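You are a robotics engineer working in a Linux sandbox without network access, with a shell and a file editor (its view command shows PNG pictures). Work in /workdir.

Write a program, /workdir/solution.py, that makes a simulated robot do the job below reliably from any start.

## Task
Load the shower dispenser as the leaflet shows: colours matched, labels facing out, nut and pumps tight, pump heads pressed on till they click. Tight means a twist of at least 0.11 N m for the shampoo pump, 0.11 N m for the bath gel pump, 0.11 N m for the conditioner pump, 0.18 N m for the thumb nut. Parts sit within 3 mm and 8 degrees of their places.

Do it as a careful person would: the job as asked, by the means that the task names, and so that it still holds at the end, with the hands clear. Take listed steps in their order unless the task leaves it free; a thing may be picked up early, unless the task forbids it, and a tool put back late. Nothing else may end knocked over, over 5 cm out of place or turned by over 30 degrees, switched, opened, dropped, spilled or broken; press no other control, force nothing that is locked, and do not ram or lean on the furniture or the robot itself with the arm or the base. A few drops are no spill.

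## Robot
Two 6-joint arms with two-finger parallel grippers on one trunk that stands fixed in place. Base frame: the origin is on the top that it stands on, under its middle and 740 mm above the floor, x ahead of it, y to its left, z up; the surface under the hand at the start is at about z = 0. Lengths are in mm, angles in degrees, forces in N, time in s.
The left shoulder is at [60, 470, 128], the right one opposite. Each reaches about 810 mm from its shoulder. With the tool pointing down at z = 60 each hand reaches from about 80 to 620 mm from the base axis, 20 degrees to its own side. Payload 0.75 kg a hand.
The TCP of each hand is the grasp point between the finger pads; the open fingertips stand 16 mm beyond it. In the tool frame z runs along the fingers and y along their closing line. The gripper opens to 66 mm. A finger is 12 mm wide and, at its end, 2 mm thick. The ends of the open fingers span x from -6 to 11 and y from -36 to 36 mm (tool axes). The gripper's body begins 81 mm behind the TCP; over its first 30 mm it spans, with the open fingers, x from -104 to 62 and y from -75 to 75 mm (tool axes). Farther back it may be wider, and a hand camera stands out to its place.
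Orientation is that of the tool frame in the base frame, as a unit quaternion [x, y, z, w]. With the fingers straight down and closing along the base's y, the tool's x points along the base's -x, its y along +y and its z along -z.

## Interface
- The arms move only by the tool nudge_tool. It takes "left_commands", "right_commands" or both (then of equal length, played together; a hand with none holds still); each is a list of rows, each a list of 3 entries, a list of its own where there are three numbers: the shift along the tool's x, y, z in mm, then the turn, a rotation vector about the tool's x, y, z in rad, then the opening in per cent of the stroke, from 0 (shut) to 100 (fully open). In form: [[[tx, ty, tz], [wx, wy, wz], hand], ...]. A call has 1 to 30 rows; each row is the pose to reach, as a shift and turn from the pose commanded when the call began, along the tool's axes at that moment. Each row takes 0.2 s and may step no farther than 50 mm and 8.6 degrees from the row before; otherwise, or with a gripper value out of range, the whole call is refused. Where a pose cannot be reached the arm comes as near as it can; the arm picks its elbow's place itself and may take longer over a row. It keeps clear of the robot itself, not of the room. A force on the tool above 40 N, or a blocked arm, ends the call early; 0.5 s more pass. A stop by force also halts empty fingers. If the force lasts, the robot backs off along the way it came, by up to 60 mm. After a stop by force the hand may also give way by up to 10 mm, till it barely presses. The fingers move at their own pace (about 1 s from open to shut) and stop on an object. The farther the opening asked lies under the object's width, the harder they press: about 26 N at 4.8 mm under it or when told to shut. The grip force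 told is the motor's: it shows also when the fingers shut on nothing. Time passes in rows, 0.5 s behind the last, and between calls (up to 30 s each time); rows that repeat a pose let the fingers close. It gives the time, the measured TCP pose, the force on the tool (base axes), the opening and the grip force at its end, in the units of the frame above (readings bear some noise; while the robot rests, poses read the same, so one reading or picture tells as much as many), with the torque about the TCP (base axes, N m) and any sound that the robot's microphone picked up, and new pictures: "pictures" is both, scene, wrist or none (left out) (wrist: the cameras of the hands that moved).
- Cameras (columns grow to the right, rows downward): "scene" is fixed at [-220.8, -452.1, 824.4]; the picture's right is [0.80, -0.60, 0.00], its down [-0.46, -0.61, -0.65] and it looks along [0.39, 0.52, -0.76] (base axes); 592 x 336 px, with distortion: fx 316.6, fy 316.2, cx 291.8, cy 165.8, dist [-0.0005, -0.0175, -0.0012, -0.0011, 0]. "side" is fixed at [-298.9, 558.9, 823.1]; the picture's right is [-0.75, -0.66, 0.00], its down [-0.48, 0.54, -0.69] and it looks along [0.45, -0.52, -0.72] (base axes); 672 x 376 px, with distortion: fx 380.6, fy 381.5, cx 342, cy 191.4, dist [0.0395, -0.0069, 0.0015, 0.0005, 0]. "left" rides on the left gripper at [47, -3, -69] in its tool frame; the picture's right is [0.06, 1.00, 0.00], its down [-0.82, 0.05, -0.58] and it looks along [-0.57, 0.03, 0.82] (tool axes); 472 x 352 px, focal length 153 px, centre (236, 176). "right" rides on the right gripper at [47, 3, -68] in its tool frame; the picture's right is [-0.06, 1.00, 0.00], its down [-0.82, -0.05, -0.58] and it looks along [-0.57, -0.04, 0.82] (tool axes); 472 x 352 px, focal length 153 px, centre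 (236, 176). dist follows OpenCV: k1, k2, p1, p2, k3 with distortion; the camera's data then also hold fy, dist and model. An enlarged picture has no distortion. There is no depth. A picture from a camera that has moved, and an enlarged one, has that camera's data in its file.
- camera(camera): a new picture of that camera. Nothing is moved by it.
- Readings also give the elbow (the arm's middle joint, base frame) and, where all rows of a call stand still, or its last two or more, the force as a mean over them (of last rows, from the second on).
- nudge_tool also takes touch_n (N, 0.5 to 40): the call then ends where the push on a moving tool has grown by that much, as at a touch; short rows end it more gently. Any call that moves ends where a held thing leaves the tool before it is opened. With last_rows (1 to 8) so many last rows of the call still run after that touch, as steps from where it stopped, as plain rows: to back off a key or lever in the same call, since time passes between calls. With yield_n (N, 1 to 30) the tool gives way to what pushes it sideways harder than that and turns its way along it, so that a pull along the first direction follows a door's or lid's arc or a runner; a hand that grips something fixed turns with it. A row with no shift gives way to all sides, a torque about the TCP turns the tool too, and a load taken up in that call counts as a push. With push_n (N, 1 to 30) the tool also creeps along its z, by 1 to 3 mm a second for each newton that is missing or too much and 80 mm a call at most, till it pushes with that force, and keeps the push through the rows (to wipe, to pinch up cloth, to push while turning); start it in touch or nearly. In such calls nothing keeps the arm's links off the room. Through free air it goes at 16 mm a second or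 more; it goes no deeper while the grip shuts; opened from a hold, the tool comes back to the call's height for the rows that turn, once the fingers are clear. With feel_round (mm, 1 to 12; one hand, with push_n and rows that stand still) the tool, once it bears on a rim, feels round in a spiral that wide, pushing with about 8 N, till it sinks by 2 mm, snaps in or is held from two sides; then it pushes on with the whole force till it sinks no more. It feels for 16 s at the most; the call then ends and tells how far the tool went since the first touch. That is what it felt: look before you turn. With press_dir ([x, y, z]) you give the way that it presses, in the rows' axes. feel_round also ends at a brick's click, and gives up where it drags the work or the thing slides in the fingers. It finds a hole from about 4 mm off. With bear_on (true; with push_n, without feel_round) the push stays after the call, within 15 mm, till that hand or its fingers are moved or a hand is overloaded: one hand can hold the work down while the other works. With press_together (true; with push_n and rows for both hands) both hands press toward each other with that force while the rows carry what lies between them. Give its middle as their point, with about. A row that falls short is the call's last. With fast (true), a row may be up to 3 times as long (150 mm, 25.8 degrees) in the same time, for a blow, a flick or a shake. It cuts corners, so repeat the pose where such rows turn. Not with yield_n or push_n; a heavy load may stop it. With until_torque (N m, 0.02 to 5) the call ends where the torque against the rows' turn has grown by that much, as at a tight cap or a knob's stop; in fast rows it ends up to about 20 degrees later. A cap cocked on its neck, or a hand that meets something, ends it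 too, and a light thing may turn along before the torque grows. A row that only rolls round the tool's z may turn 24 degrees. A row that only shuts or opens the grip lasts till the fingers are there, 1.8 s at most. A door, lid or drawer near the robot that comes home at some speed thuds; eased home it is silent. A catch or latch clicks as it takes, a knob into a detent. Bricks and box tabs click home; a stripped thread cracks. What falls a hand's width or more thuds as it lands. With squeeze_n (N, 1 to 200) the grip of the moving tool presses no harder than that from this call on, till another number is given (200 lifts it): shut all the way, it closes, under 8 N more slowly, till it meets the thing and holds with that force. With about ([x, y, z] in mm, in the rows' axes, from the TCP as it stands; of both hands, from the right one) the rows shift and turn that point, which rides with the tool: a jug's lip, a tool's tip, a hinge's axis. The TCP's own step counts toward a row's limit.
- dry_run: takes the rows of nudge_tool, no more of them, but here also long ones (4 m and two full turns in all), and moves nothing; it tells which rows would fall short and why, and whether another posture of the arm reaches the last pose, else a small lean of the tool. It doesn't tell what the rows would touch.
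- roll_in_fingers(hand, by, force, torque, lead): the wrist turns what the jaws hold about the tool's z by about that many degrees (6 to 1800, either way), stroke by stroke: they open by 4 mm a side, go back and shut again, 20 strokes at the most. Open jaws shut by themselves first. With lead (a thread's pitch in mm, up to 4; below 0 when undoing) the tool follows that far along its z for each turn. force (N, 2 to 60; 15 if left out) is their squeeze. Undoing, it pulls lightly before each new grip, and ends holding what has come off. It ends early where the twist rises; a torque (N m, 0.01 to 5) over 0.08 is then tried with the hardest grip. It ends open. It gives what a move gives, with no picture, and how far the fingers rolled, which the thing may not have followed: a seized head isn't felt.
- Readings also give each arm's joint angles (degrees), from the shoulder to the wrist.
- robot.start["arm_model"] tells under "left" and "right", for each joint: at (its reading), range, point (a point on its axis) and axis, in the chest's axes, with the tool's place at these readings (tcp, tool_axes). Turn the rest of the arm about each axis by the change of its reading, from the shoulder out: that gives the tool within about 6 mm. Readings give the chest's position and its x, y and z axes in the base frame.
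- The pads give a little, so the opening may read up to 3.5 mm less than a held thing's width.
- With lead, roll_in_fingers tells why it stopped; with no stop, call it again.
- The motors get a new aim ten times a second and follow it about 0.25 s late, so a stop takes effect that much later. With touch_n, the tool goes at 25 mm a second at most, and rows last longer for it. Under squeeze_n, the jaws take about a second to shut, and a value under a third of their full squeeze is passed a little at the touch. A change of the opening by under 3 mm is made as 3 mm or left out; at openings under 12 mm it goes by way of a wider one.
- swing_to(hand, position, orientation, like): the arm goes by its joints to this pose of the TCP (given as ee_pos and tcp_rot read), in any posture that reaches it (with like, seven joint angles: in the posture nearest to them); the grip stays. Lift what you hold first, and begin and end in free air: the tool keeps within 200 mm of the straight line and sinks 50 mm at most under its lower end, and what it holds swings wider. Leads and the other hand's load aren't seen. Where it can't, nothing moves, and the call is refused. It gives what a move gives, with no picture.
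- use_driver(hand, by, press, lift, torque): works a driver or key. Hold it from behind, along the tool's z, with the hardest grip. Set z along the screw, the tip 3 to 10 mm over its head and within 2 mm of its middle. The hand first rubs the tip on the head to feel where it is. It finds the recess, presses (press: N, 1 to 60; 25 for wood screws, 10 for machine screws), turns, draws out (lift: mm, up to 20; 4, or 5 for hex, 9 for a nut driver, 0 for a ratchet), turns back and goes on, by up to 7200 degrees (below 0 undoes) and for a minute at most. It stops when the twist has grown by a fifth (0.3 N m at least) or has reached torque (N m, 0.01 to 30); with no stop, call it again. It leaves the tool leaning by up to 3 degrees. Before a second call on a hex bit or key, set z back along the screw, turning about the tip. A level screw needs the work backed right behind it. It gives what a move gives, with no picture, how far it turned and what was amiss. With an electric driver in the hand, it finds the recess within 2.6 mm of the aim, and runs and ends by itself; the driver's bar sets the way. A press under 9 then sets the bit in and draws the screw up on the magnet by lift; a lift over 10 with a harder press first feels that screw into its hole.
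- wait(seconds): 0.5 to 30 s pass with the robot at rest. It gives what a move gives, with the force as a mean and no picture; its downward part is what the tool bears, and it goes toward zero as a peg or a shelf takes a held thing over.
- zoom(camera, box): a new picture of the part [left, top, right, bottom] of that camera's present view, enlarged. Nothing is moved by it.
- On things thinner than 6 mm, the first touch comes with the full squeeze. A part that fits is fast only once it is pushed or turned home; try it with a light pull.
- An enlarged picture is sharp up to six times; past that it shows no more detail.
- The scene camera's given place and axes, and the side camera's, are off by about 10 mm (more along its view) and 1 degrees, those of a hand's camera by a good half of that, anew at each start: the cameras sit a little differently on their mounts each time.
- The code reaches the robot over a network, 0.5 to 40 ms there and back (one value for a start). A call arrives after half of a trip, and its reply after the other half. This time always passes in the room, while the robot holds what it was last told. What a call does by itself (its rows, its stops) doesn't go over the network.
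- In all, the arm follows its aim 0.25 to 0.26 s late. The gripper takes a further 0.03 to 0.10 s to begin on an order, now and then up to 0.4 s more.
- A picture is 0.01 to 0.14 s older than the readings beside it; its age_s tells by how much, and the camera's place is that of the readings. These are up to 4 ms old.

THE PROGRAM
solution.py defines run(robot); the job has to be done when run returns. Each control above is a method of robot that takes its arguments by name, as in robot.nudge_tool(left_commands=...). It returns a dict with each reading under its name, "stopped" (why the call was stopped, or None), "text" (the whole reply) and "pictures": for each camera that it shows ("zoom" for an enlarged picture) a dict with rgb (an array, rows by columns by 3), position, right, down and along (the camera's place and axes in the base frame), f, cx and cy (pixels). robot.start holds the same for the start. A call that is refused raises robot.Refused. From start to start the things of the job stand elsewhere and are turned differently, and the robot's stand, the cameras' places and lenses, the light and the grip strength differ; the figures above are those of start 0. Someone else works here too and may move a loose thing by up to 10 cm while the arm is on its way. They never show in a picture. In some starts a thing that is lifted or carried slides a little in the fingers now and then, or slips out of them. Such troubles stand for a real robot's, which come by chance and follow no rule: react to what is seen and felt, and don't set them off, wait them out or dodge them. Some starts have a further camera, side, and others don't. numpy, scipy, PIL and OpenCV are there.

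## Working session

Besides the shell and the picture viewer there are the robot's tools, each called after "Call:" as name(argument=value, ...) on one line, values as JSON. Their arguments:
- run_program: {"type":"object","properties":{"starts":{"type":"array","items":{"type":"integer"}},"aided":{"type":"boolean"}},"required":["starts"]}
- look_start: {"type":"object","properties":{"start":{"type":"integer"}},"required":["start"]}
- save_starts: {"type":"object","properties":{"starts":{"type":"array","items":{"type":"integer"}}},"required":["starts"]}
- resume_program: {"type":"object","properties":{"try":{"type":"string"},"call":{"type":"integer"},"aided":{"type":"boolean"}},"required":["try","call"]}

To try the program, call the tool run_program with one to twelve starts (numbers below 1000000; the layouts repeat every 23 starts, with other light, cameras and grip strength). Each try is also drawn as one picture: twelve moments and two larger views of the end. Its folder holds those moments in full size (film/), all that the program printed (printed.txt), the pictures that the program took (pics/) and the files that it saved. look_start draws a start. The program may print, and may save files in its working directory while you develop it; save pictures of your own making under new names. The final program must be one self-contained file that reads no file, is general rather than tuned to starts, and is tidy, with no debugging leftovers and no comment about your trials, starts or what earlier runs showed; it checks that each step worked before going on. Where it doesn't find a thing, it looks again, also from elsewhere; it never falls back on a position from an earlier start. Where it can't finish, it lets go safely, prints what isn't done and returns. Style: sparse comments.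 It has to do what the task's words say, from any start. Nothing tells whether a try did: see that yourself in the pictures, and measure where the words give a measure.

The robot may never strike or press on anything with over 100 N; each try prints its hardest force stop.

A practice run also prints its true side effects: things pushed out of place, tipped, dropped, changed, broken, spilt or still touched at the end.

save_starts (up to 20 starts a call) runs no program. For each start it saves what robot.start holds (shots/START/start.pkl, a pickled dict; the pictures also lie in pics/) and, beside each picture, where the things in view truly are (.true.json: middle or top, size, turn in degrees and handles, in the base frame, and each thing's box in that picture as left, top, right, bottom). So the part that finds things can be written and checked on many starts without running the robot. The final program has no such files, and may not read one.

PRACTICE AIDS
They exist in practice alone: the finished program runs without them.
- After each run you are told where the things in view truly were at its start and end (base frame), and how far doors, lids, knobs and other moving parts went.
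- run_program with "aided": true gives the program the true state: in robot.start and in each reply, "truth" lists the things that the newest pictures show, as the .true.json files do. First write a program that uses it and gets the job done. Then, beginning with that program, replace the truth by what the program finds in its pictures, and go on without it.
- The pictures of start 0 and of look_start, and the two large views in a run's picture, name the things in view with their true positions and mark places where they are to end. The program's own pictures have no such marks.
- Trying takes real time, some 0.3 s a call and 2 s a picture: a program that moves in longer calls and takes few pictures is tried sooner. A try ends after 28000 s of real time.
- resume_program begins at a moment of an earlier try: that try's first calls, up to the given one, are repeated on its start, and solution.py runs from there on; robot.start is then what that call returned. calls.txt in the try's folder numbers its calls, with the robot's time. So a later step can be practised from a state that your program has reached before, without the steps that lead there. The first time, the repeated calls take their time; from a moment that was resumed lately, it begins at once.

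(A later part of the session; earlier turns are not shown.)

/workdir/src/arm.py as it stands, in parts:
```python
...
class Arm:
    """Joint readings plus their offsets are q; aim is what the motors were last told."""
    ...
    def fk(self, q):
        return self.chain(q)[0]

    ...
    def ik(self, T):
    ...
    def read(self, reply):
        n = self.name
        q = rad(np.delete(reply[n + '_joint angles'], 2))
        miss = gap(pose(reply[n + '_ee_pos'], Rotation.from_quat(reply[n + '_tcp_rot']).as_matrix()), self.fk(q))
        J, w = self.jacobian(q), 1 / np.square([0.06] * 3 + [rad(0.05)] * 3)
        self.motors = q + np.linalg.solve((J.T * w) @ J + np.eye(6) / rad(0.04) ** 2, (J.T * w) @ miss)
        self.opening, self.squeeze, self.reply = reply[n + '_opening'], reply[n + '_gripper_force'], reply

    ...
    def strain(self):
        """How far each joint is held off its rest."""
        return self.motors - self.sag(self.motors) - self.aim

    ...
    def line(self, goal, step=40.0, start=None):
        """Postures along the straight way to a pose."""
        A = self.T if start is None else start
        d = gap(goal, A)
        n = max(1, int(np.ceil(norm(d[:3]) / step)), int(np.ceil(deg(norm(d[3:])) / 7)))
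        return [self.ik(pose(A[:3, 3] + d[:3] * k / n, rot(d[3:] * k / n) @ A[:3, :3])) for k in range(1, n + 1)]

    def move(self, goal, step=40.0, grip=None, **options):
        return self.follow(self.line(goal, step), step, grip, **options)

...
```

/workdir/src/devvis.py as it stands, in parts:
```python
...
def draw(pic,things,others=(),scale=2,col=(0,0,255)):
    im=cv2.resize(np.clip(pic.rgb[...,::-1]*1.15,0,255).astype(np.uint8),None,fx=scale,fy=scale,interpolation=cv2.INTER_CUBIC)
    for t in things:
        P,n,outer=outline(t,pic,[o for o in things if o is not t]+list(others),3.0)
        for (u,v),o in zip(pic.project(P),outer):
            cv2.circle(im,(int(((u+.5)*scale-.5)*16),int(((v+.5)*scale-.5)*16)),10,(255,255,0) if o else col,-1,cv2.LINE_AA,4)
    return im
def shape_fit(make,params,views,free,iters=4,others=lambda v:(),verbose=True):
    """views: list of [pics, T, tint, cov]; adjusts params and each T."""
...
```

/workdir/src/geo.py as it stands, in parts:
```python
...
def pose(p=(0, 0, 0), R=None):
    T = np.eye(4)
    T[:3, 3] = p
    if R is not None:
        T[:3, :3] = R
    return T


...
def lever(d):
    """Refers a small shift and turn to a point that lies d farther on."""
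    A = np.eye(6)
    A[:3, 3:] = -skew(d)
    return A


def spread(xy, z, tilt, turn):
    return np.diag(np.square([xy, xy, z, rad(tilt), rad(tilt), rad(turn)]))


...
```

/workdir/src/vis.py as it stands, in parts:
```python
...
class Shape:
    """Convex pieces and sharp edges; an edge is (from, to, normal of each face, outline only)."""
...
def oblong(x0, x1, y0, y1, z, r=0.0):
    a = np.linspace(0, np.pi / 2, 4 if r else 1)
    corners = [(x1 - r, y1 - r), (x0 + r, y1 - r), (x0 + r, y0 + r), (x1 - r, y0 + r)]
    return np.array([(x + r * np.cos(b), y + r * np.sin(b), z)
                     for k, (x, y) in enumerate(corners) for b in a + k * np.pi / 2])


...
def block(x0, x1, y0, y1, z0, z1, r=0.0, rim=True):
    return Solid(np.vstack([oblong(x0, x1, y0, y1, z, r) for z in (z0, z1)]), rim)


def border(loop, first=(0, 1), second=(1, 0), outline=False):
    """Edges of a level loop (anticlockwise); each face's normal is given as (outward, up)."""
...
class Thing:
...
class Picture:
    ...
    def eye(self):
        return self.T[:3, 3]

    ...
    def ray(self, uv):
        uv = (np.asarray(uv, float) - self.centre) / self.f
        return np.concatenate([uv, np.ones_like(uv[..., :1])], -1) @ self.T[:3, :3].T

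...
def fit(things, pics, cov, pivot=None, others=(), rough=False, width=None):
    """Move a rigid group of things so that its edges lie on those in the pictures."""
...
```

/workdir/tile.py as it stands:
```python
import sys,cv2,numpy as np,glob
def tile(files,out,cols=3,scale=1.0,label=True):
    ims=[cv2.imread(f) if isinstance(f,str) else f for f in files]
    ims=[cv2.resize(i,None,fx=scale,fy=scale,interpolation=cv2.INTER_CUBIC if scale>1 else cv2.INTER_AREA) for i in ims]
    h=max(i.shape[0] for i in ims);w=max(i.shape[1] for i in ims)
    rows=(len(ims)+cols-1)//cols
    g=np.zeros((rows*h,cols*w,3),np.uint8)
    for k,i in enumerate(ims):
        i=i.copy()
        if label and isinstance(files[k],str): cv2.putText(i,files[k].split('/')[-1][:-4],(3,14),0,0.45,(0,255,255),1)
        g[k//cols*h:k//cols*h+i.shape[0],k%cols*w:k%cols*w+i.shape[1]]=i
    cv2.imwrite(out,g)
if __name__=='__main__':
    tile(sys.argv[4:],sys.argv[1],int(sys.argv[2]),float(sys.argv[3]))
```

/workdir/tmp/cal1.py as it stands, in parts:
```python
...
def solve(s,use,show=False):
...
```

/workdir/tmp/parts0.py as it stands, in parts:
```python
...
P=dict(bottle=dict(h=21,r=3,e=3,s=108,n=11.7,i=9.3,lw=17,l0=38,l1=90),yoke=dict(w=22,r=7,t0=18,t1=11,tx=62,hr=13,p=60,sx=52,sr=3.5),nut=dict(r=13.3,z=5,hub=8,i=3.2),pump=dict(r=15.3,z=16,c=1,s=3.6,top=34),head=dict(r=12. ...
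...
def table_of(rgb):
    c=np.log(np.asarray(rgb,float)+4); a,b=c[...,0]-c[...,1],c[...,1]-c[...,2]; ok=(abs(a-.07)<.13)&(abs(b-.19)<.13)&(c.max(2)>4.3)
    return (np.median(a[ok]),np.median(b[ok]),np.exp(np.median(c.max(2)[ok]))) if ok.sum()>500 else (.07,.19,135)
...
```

View /workdir/tmp/a.png

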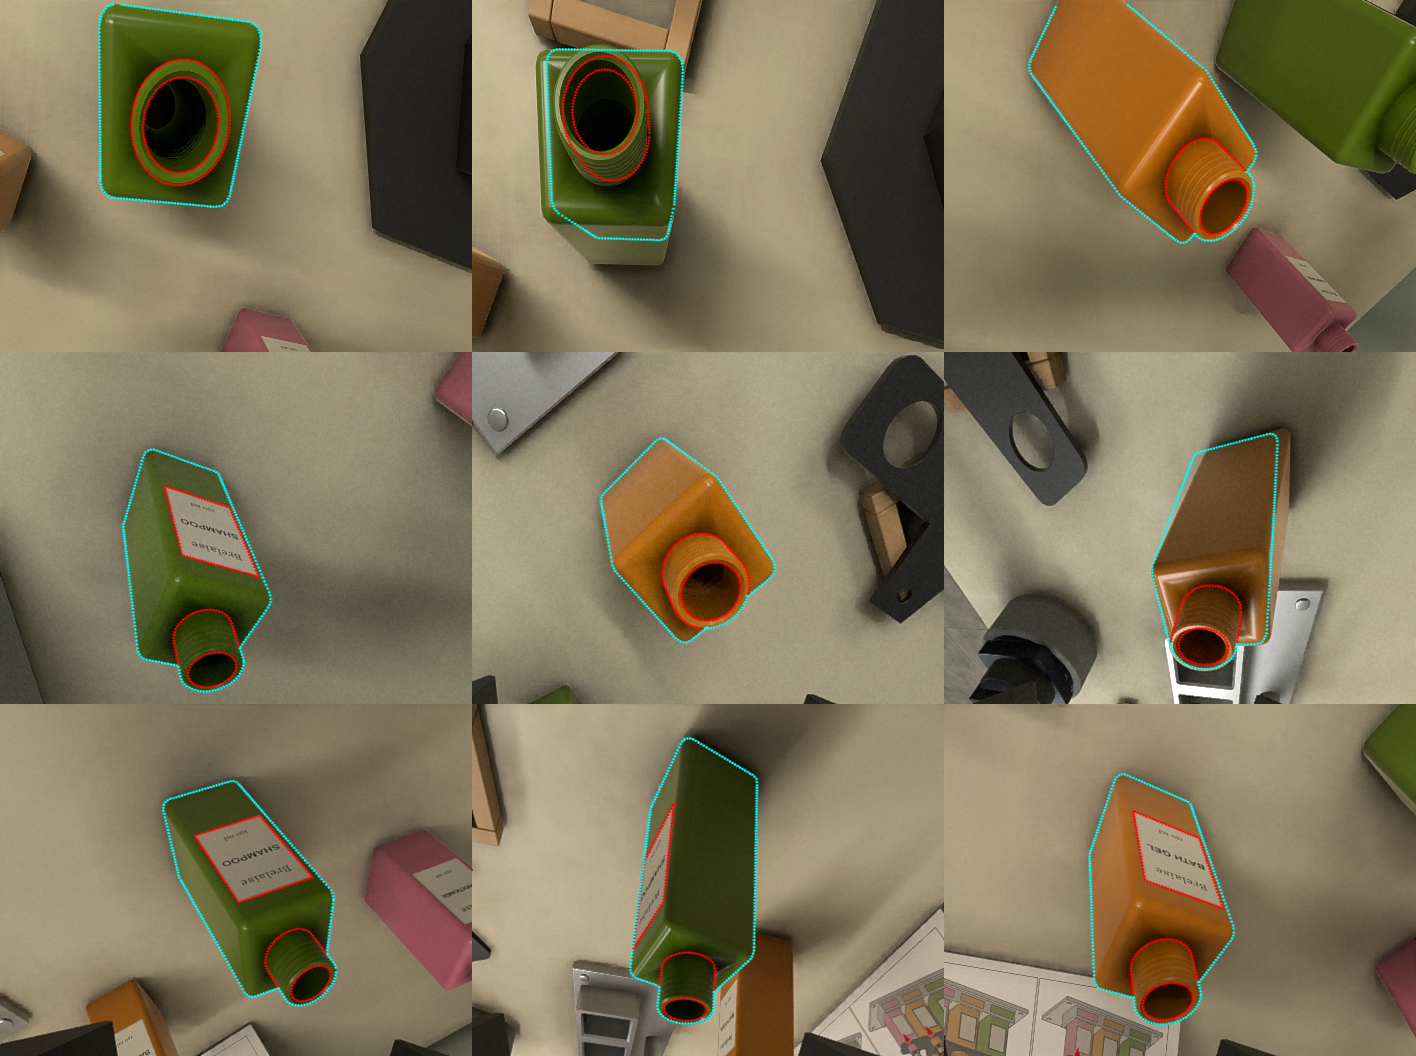

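```bash
cd /workdir; python3 tmp/parts0.py yoke 0.5 p | tail -20; cp tmp/a.png tmp/y.png; python3 tmp/parts0.py nut 0.5 | tail -20;  cp tmp/a.png tmp/n.png; python3 tmp/parts0.py pump 0.5 | tail -20;  cp tmp/a.png tmp/p.png; python3 tmp/parts0.py head 0.5 | tail -26; cp tmp/a.png tmp/h.png; python3 tile.py tmp/a.png 2 0.6 tmp/y.png tmp/n.png tmp/p.png tmp/h.png
```

```text
009_start22 39 0.43 185 [-15.21 -18.02  18.27] [0.41 0.99 2.93]
009_start4 27 0.70 252 [ 7.31  6.31 -4.27] [  7.4  -16.06  -1.64]
009_start4 30 0.84 167 [  3.4   16.34 -22.82] [ 4.67 -8.02 -1.74]
009_start4 33 0.75 190 [  9.42 -23.73   6.76] [-4.93  2.38 -4.11]
009_start4 36 0.80 181 [ 12.72   0.33 -22.61] [ 4.93 -8.32 -2.2 ]
009_start4 39 0.67 194 [  2.59 -10.57 -10.9 ] [ 1.95 -8.17  0.01]
009_start0 27 0.70 247 [-2.46  5.99 -2.98] [ 13.61 -23.79  -5.6 ]
009_start0 30 0.86 179 [-0.78 13.03 -5.26] [ 2.41 -6.46 -5.49]
009_start0 33 0.80 215 [14.17 -0.6   6.74] [ 0.16  1.49 -4.  ]
009_start0 36 0.79 192 [ 1.58 10.33 -7.45] [ 6.34 -5.73 -6.01]
009_start0 39 0.71 212 [ 0.14  5.01 -4.07] [ 0.38 -8.37 -3.07]
0 {'w': 21.0, 'r': 8.0, 't0': 19.0, 't1': 11.63, 'tx': 62.58, 'hr': 12.89, 'sx': 51.0, 'sr': 2.88}
1 {'w': 20.0, 'r': 7.95, 't0': 19.9, 't1': 11.77, 'tx': 63.29, 'hr': 12.9, 'sx': 50.14, 'sr': 2.65}
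2 {'w': 19.87, 'r': 7.66, 't0': 20.08, 't1': 11.8, 'tx': 63.78, 'hr': 12.84, 'sx': 50.43, 'sr': 3.24}
3 {'w': 19.9, 'r': 7.71, 't0': 20.16, 't1': 11.73, 'tx': 63.85, 'hr': 12.84, 'sx': 51.43, 'sr': 3.4}
4 {'w': 19.92, 'r': 7.79, 't0': 20.2, 't1': 11.72, 'tx': 63.91, 'hr': 12.82, 'sx': 51.92, 'sr': 3.74}
5 {'w': 19.95, 'r': 7.74, 't0': 20.1, 't1': 11.85, 'tx': 63.97, 'hr': 12.84, 'sx': 52.14, 'sr': 4.12}
6 {'w': 19.95, 'r': 7.75, 't0': 20.06, 't1': 11.86, 'tx': 63.99, 'hr': 12.85, 'sx': 52.11, 'sr': 4.18}
sd {'w': 0.03, 'r': 0.17, 't0': 0.08, 't1': 0.08, 'tx': 0.1, 'hr': 0.04, 'sx': 0.17, 'sr': 0.12}
{'w': 19.95, 'r': 7.75, 't0': 20.06, 't1': 11.86, 'tx': 63.99, 'hr': 12.85, 'p': 60, 'sx': 52.11, 'sr': 4.18}
009_start22 85 0.90 125 [  6.5   -1.61 -12.91] [-0.15 -1.59  0.31]
009_start4 73 0.77 131 [ 8.33  4.66 -1.33] [ 1.16 -2.13 -0.06]
009_start4 76 0.92 119 [  3.39  -5.47 -11.55] [-1.1  -0.36  0.08]
009_start4 79 0.86 122 [  5.39  -5.8  -11.34] [-1.   -0.87  0.78]
009_start4 82 0.93 112 [  1.18  -7.02 -10.91] [-1.42 -0.43  0.28]
009_start4 85 0.85 125 [ 2.25 10.96  6.68] [ 1.95 -2.35  1.41]
009_start0 73 0.79 147 [  9.98 -12.44  -8.91] [-3.23 -0.85 -0.47]
009_start0 76 0.97 115 [ 7.87 -4.3  -2.83] [-0.43 -1.53  0.01]
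009_start0 79 0.84 139 [ 4.38 -8.33 -3.6 ] [-0.81  0.11 -0.63]
009_start0 82 0.90 111 [ 3.57 -4.5  -4.58] [-0.2  -0.05 -1.03]
009_start0 85 0.75 156 [ 5.69 -7.91 -2.02] [-0.63 -0.6  -0.71]
0 {'r': 13.19, 'z': 4.59, 'hub': 8.0, 'i': 3.36}
1 {'r': 13.14, 'z': 4.47, 'hub': 8.0, 'i': 3.39}
2 {'r': 13.11, 'z': 4.49, 'hub': 8.17, 'i': 3.39}
3 {'r': 13.08, 'z': 4.51, 'hub': 7.67, 'i': 3.38}
4 {'r': 13.05, 'z': 4.53, 'hub': 7.2, 'i': 3.37}
5 {'r': 13.1, 'z': 4.98, 'hub': 6.76, 'i': 3.36}
6 {'r': 13.1, 'z': 5.05, 'hub': 6.85, 'i': 3.34}
sd {'r': 0.05, 'z': 0.07, 'hub': 4.47, 'i': 0.02}
{'r': 13.1, 'z': 5.05, 'hub': 6.85, 'i': 3.34}
010_start0 47 1.00 53 [-3.08 -5.53  0.96] [-0.72 -0.39  0.25]
010_start0 50 0.90 185 [2.22 1.18 3.51] [-0.96  0.33  0.02]
010_start0 52 0.93 41 [3.22 1.06 0.97] [-0.62 -0.19  0.44]
010_start0 55 0.72 184 [-3.68 -6.93  2.87] [-1.74 -0.6  -0.74]
010_start0 57 0.76 51 [-3.93 -7.12  3.21] [-1.3  -0.2   0.32]
010_start0 60 0.68 173 [3.58 0.69 3.53] [-1.48 -4.11  0.89]
010_start0 62 0.78 37 [3.61 0.69 3.41] [-0.53 -1.22  0.28]
010_start0 65 0.69 185 [5.18 1.33 3.69] [-0.57 -5.26 -0.53]
010_start0 67 0.68 37 [2.45 1.   3.97] [ 0.29 -2.25 -0.05]
010_start0 70 0.61 192 [ 4.28 -0.31  1.42] [ 0.84 -2.69 -0.96]
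010_start0 72 0.70 40 [ 3.72 -0.27  1.05] [-0.34 -0.63 -0.55]
0 {'r': 15.12, 'z': 16.29, 'c': 0.44, 's': 3.89, 'top': 34.1}
1 {'r': 15.04, 'z': 16.66, 'c': 0.52, 's': 3.92, 'top': 34.01}
2 {'r': 15.02, 'z': 16.91, 'c': 0.76, 's': 3.92, 'top': 34.04}
3 {'r': 14.96, 'z': 17.31, 'c': 1.05, 's': 3.91, 'top': 34.22}
4 {'r': 14.95, 'z': 17.38, 'c': 1.13, 's': 3.91, 'top': 34.2}
5 {'r': 14.96, 'z': 17.33, 'c': 1.22, 's': 3.9, 'top': 34.09}
6 {'r': 14.96, 'z': 17.35, 'c': 1.25, 's': 3.9, 'top': 34.08}
sd {'r': 0.12, 'z': 0.14, 'c': 0.08, 's': 0.03, 'top': 0.28}
{'r': 14.96, 'z': 17.35, 'c': 1.25, 's': 3.9, 'top': 34.08}
009_start22 94 0.83 155 [  0.88   1.18 -15.68] [-1.79  2.1  -0.95]
009_start22 97 0.82 154 [  2.25  -1.1  -14.25] [-1.69  2.58 -1.68]
009_start22 100 0.83 149 [  0.32  -0.55 -17.04] [-2.27  2.32 -1.  ]
009_start22 103 0.89 111 [ 10.    11.23 -15.58] [ 0.54 -1.51 -0.7 ]
009_start22 106 0.68 145 [ -2.47  25.83 -20.95] [2.61 0.43 0.06]
009_start22 109 0.81 132 [  7.58  16.19 -24.39] [ 2.25 -0.54  0.23]
009_start22 112 0.77 132 [  7.57  16.31 -24.22] [ 2.3  -0.49  0.23]
009_start0 88 0.99 106 [ 2.92 -5.27 -1.29] [-0.18 -0.02  0.44]
009_start0 91 0.99 114 [-1.32 -4.45  0.73] [-0.78  2.75  0.45]
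009_start0 94 0.87 139 [ 8.54 -7.62 -9.25] [1.96 1.44 0.9 ]
009_start0 97 0.84 122 [14.46 -1.08 -0.02] [ 1.83 -1.78 -1.36]
009_start0 100 0.86 131 [ 1.42 -5.27 -4.73] [-0.41 -0.53  2.59]
009_start0 103 0.93 99 [ 2.16 -4.92 -1.85] [-0.09  0.29  0.09]
009_start0 106 0.88 141 [11.75 -1.71  2.08] [ 3.72 -2.   -1.95]
009_start0 109 0.88 150 [-1.23  3.03  3.66] [2.2  3.79 0.46]
009_start0 112 0.70 128 [1.33 2.27 3.21] [2.17 1.84 0.24]
009_start0 115 0.53 135 [ 4.38 -3.47  1.96] [-0.57 -4.25  0.27]
0 {'r': 12.57, 'z': 14.26, 'c': 2.1, 'hub': 9.57, 'len': 33.79, 'w': 3.69, 'w0': 3.72, 'z0': 13.11, 'z1': 20.28, 'z2': 13.0, 'z3': 19.0}
1 {'r': 12.62, 'z': 14.08, 'c': 2.18, 'hub': 9.34, 'len': 34.01, 'w': 3.66, 'w0': 3.69, 'z0': 13.18, 'z1': 20.14, 'z2': 13.02, 'z3': 19.46}
2 {'r': 12.68, 'z': 13.97, 'c': 2.06, 'hub': 9.38, 'len': 34.22, 'w': 3.66, 'w0': 3.71, 'z0': 13.31, 'z1': 20.27, 'z2': 13.14, 'z3': 19.63}
3 {'r': 12.71, 'z': 13.86, 'c': 1.99, 'hub': 9.41, 'len': 34.34, 'w': 3.66, 'w0': 3.69, 'z0': 13.3, 'z1': 20.24, 'z2': 13.19, 'z3': 19.75}
4 {'r': 12.74, 'z': 13.85, 'c': 1.9, 'hub': 9.43, 'len': 34.42, 'w': 3.65, 'w0': 3.68, 'z0': 13.31, 'z1': 20.29, 'z2': 13.23, 'z3': 19.87}
5 {'r': 12.79, 'z': 13.88, 'c': 1.92, 'hub': 9.46, 'len': 34.47, 'w': 3.7, 'w0': 3.72, 'z0': 13.29, 'z1': 20.24, 'z2': 13.16, 'z3': 19.94}
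6 {'r': 12.83, 'z': 13.89, 'c': 1.88, 'hub': 9.49, 'len': 34.56, 'w': 3.73, 'w0': 3.76, 'z0': 13.35, 'z1': 20.25, 'z2': 13.17, 'z3': 19.91}
sd {'r': 0.03, 'z': 0.09, 'c': 0.08, 'hub': 0.03, 'len': 0.08, 'w': 0.03, 'w0': 0.04, 'z0': 0.1, 'z1': 0.11, 'z2': 0.17, 'z3': 0.15}
{'r': 12.83, 'z': 13.89, 'c': 1.88, 'hub': 9.49, 'len': 34.56, 'w': 3.73, 'w0': 3.76, 'z0': 13.35, 'z1': 20.25, 'z2': 13.17, 'z3': 19.91}
```

View /workdir/tmp/a.png

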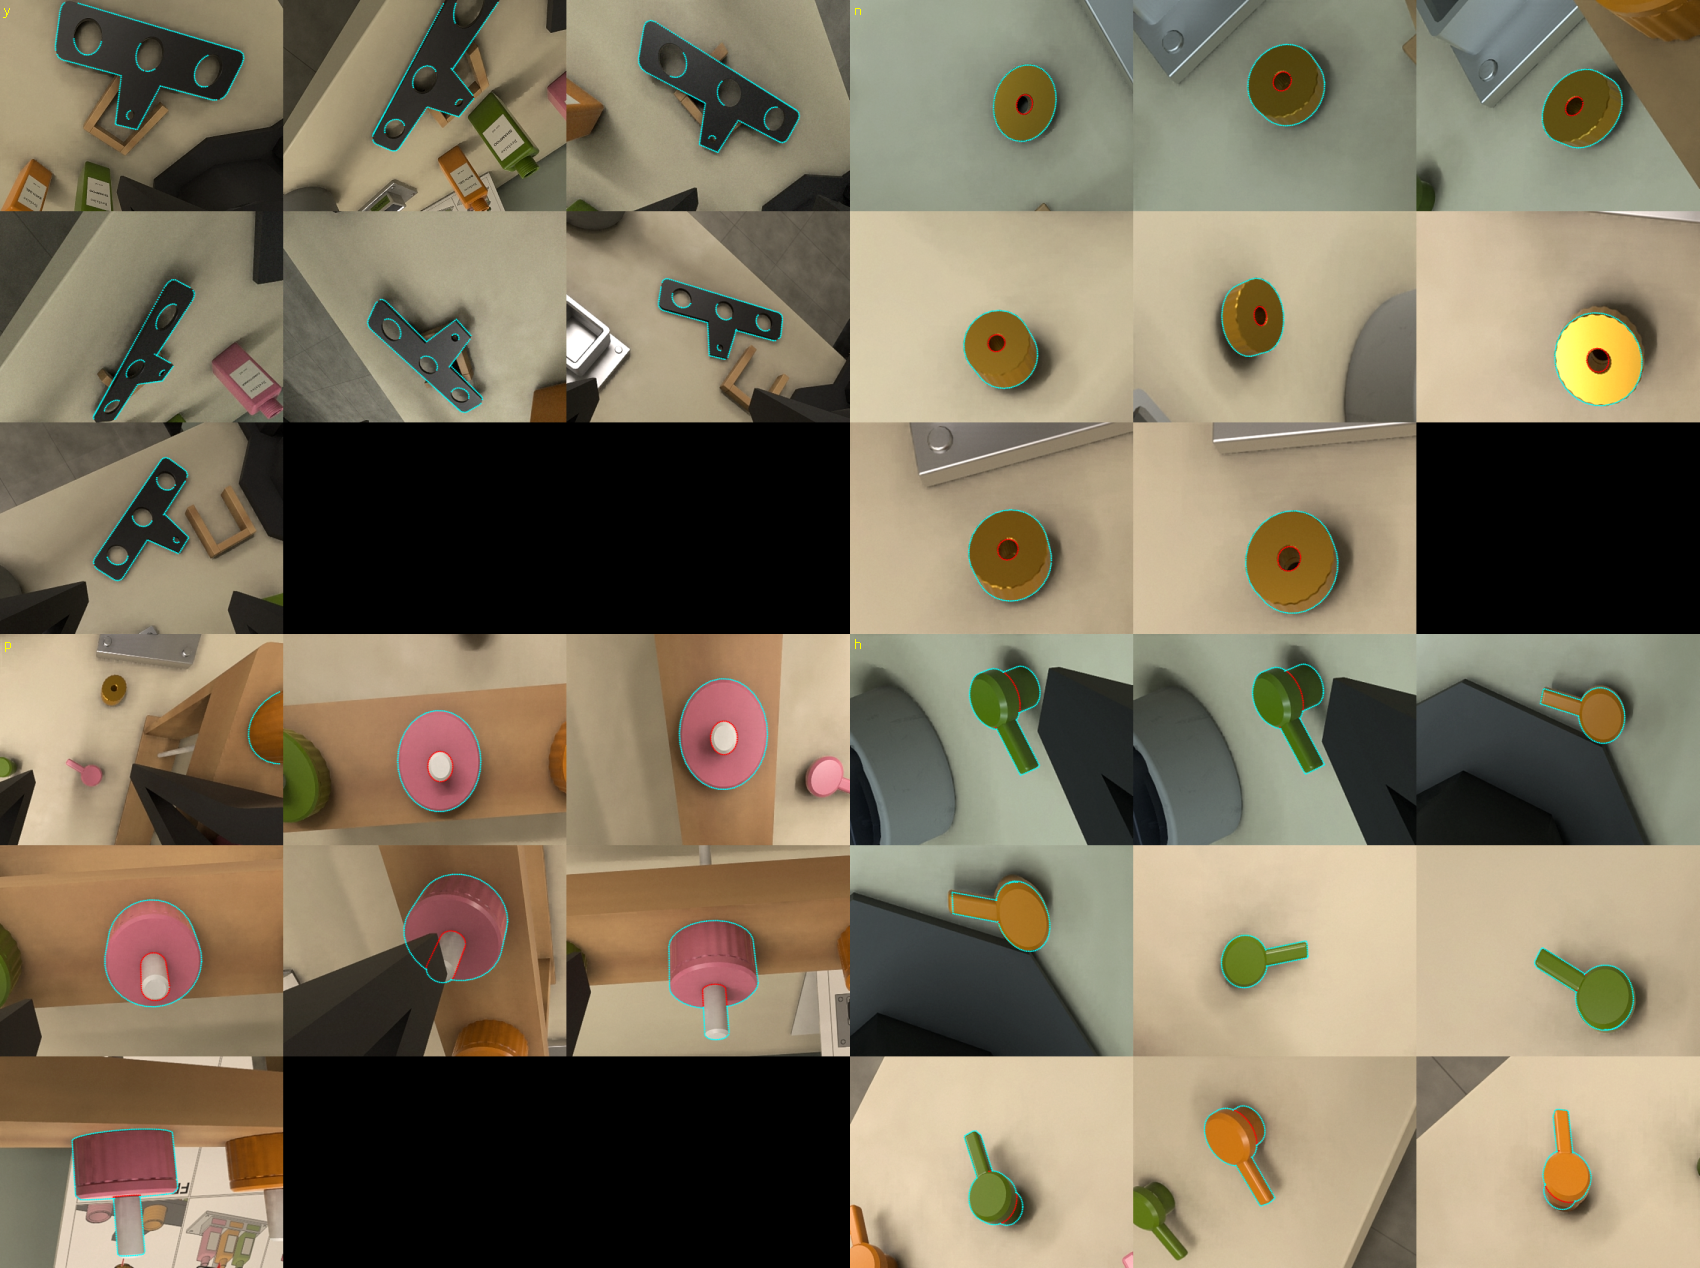

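```bash
cd /workdir; cat > tmp/resp.py <<'E'
import sys,pickle; sys.path[:0]=['src','.']
from arm import *
np.set_printoptions(suppress=True,linewidth=200,precision=2,floatmode='fixed',sign=' ')
L=pickle.load(open(sys.argv[1]+'/log.pkl','rb'))
class R: start=L[0][2]
A={h:Arm(R,h) for h in('left','right')}; D={h:[] for h in A}
for n,k,r,note in L[:470]:
    if n=='swing_to': a=A[k['hand']]; a.aim=a.ik(pose(k['position'],Rotation.from_quat(k['orientation']).as_matrix())); a.read(r)
    if n=='nudge_tool':
        h='left' if 'left_commands' in k else 'right'; a=A[h]; rows=k[h+'_commands']; q0=a.motors.copy(); s0=a.strain(); aim0=a.aim
        a.aim=a.ik(a.fk(a.aim)@pose(rows[-1][0],rot(rows[-1][1]))); a.read(r)
        if len(rows)<=4 and norm(rows[-1][0])<35: D[h].append(deg([a.aim-aim0,a.motors-q0,s0,a.strain()]))
W=300; im=np.full((2*W,6*W,3),255,np.uint8)
for i,h in enumerate(D):
    d=np.array(D[h])
    for j in range(6):
        sc=W/2/(2.0 if j in(1,2) else 1.0); o=np.array([j*W+W/2,i*W+W/2])
        for g in np.arange(-2,2.01,.5):
            if abs(g*sc)<W/2: cv2.line(im,(int(o[0]+g*sc),i*W),(int(o[0]+g*sc),i*W+W),(200,200,200) if g else (0,0,0)); cv2.line(im,(j*W,int(o[1]+g*sc)),(j*W+W,int(o[1]+g*sc)),(200,200,200) if g else (0,0,0))
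        cv2.rectangle(im,(j*W,i*W),(j*W+W,i*W+W),(255,0,0),2)
        for da,dq,s0,s1 in d[:,:,j]:
            x=da-s0   # pull if it stood still
            if abs(x*sc)<W/2 and abs(dq*sc)<W/2: cv2.circle(im,(int(o[0]+x*sc),int(o[1]-dq*sc)),2,(0,0,255) if s0>0 else (0,150,0),-1)
cv2.imwrite('tmp/a.png',im)
E
python3 tmp/resp.py runs/010_start0; python3 tile.py tmp/b.png 2 1.3 shots/0/pics/000_scene.png shots/0/pics/000_side.png
```

```text
(no output)
```

View /workdir/tmp/a.png

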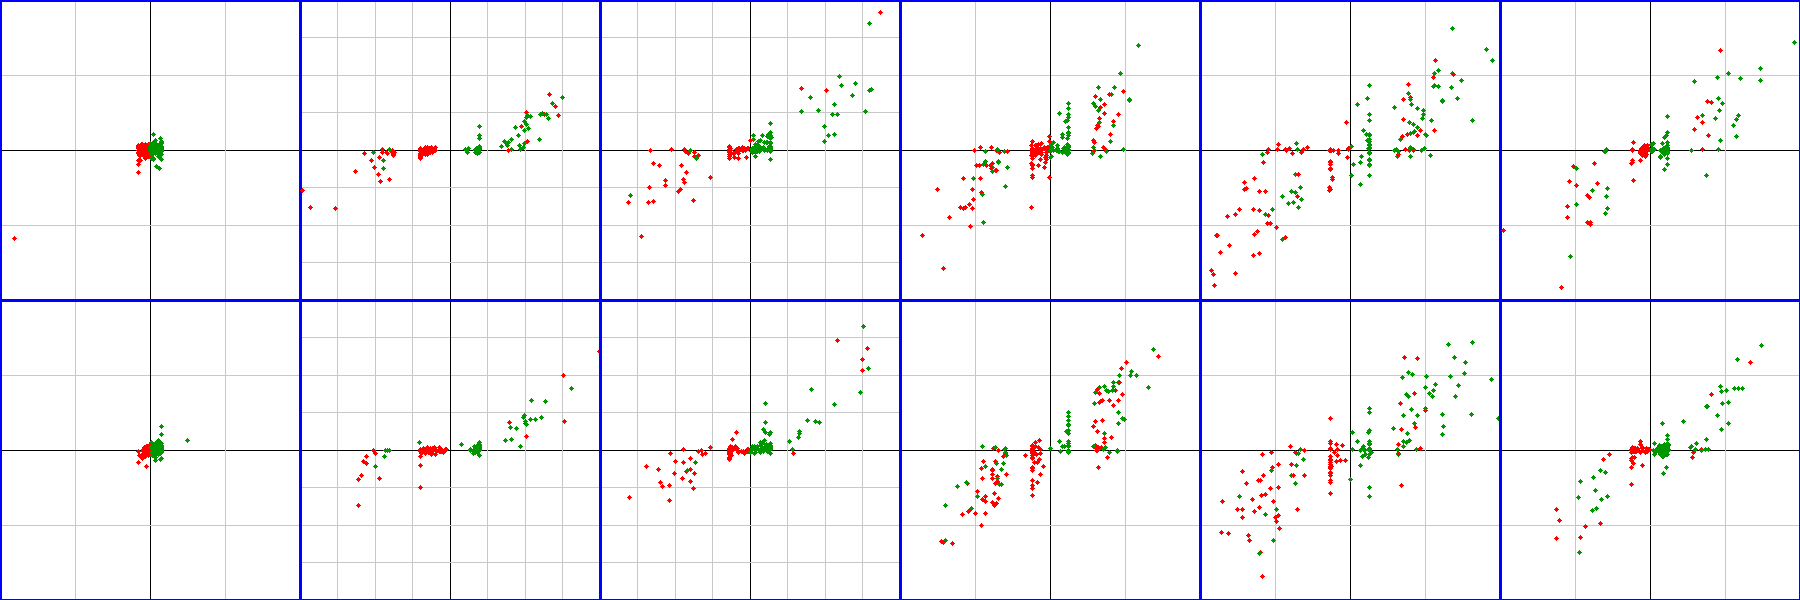

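View /workdir/tmp/b.png

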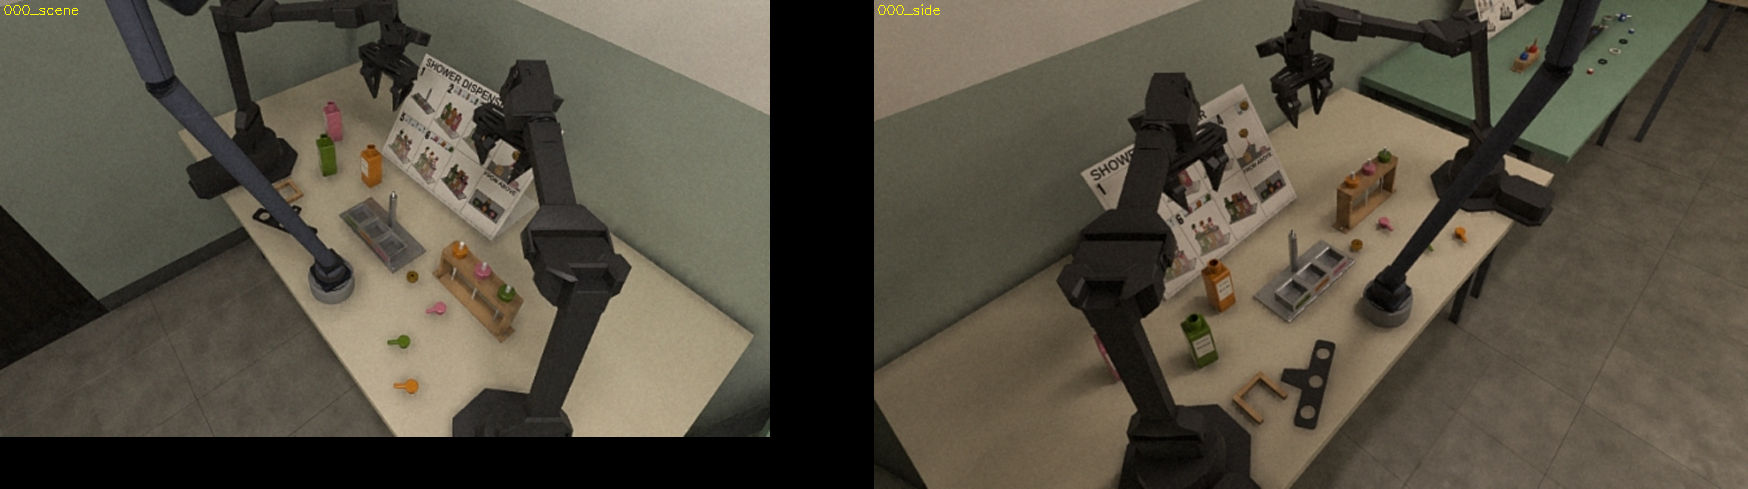

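```bash
cd /workdir; cat > tmp/pole.py <<'E'
import sys,pickle; sys.path[:0]=['src','.','tmp']
from devvis import *
from tile import tile
np.set_printoptions(suppress=True,linewidth=200,precision=1)
st=pickle.load(open('shots/0/start.pkl','rb')); A,B=Picture(st['pictures']['scene']),Picture(st['pictures']['side'])
def tri(a,b):
    M=np.zeros((3,3));v=np.zeros(3)
    for p,u in((A,a),(B,b)):
        d=p.ray(np.array(u)/1.3); d/=norm(d); P=np.eye(3)-np.outer(d,d); M+=P; v+=P@p.eye
    return np.linalg.solve(M,v)
print(tri((160,88),(684,70)),tri((333,275),(516,285)),tri((325,258),(522,268)))
def rack(d):
    return Shape([block(-d['w'],d['w'],-d['l'],d['l'],d['z0'],d['z1'],1),block(-d['fw'],d['fw'],-d['fl'],d['fl'],0,d['ft'],1)]+[block(-d['pw'],d['pw'],s*d['py']-d['pt'],s*d['py']+d['pt'],d['ft'],d['z0']) for s in(1,-1)],border(oblong(-d['w'],d['w'],-d['l'],d['l'],d['z1']))+border(oblong(-d['fw'],d['fw'],-d['fl'],d['fl'],d['ft'])))
d=dict(w=20,l=88,z0=95,z1=114,fw=28,fl=100,ft=5,pw=18,py=83,pt=5)
from parts0 import table_of,pump,P
views=[]
for run in('009_start22','009_start4','009_start0','010_start0'):
    L=pickle.load(open(f'runs/{run}/log.pkl','rb')); c=[t for t in L[0][2]['truth'] if t['name']=='conditioner pump'][0]['centre']
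    for i,(n,k,r,note) in enumerate(L):
        if n=='zoom' and ((note.get('name')=='conditioner pump' and k['camera']!='right') or (note.get('name')=='pump' and i in(52,62,67,72))):
            pic=Picture(r['pictures']['zoom'],table_of(r['pictures']['zoom']['rgb'])); T=pose([c[0],c[1],0]); piv=T[:3,3]+[0,0,80]; Al=lever(piv-pic.eye)
            t=Thing(rack(d),T,'wood'); f=fit([t],[pic],Al@spread(6,6,1,1)@Al.T,piv,rough=True); print(run,i,f.share,f.x[:3]); views.append([[pic],f.move@T,'wood',spread(4,4,1,1)])
d=shape_fit(rack,d,views,[k for k in d if k!='z1'],iters=10)
tile([draw(v[0][0],[Thing(rack(d),v[1],v[2])],scale=.8) for v in views[-6:]],'tmp/a.png',3)
E
python3 tmp/pole.py | tail -16
```

```text
009_start0 21 0.36 [-11.13  26.45  13.58]
010_start0 52 0.7175792507204611 [ 1.98 -0.56  6.26]
010_start0 62 0.5131578947368421 [ 0.75 -0.81  4.44]
010_start0 67 0.4538606403013183 [ 1.38 -0.76  4.28]
010_start0 72 0.6146616541353384 [18.65 -4.62 -4.66]
0 {'w': 20.46, 'l': 87.88, 'z0': 95.78, 'fw': 27.0, 'fl': 101.0, 'ft': 4.16, 'pw': 18.55, 'py': 83.52, 'pt': 4.39}
1 {'w': 20.91, 'l': 88.07, 'z0': 95.93, 'fw': 26.65, 'fl': 102.0, 'ft': 3.46, 'pw': 18.94, 'py': 84.08, 'pt': 3.97}
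2 {'w': 21.25, 'l': 88.35, 'z0': 95.9, 'fw': 26.59, 'fl': 102.86, 'ft': 2.92, 'pw': 19.31, 'py': 84.52, 'pt': 3.81}
3 {'w': 21.44, 'l': 88.59, 'z0': 96.0, 'fw': 26.62, 'fl': 103.24, 'ft': 2.91, 'pw': 19.39, 'py': 84.9, 'pt': 3.79}
4 {'w': 21.47, 'l': 88.85, 'z0': 96.08, 'fw': 26.56, 'fl': 103.45, 'ft': 3.03, 'pw': 19.48, 'py': 85.11, 'pt': 3.63}
5 {'w': 21.47, 'l': 88.88, 'z0': 96.13, 'fw': 26.47, 'fl': 103.46, 'ft': 3.17, 'pw': 19.57, 'py': 85.17, 'pt': 3.56}
6 {'w': 21.42, 'l': 88.86, 'z0': 96.11, 'fw': 26.35, 'fl': 103.48, 'ft': 3.22, 'pw': 19.57, 'py': 85.2, 'pt': 3.54}
7 {'w': 21.42, 'l': 88.9, 'z0': 96.09, 'fw': 26.21, 'fl': 103.54, 'ft': 3.23, 'pw': 19.61, 'py': 85.25, 'pt': 3.51}
8 {'w': 21.41, 'l': 88.97, 'z0': 96.22, 'fw': 25.71, 'fl': 103.62, 'ft': 3.24, 'pw': 19.54, 'py': 85.39, 'pt': 3.6}
9 {'w': 21.39, 'l': 89.19, 'z0': 96.01, 'fw': 25.07, 'fl': 103.8, 'ft': 3.08, 'pw': 19.56, 'py': 85.63, 'pt': 3.66}
sd {'w': 0.03, 'l': 0.08, 'z0': 0.05, 'fw': 0.07, 'fl': 0.09, 'ft': 0.11, 'pw': 0.05, 'py': 0.07, 'pt': 0.04}
```

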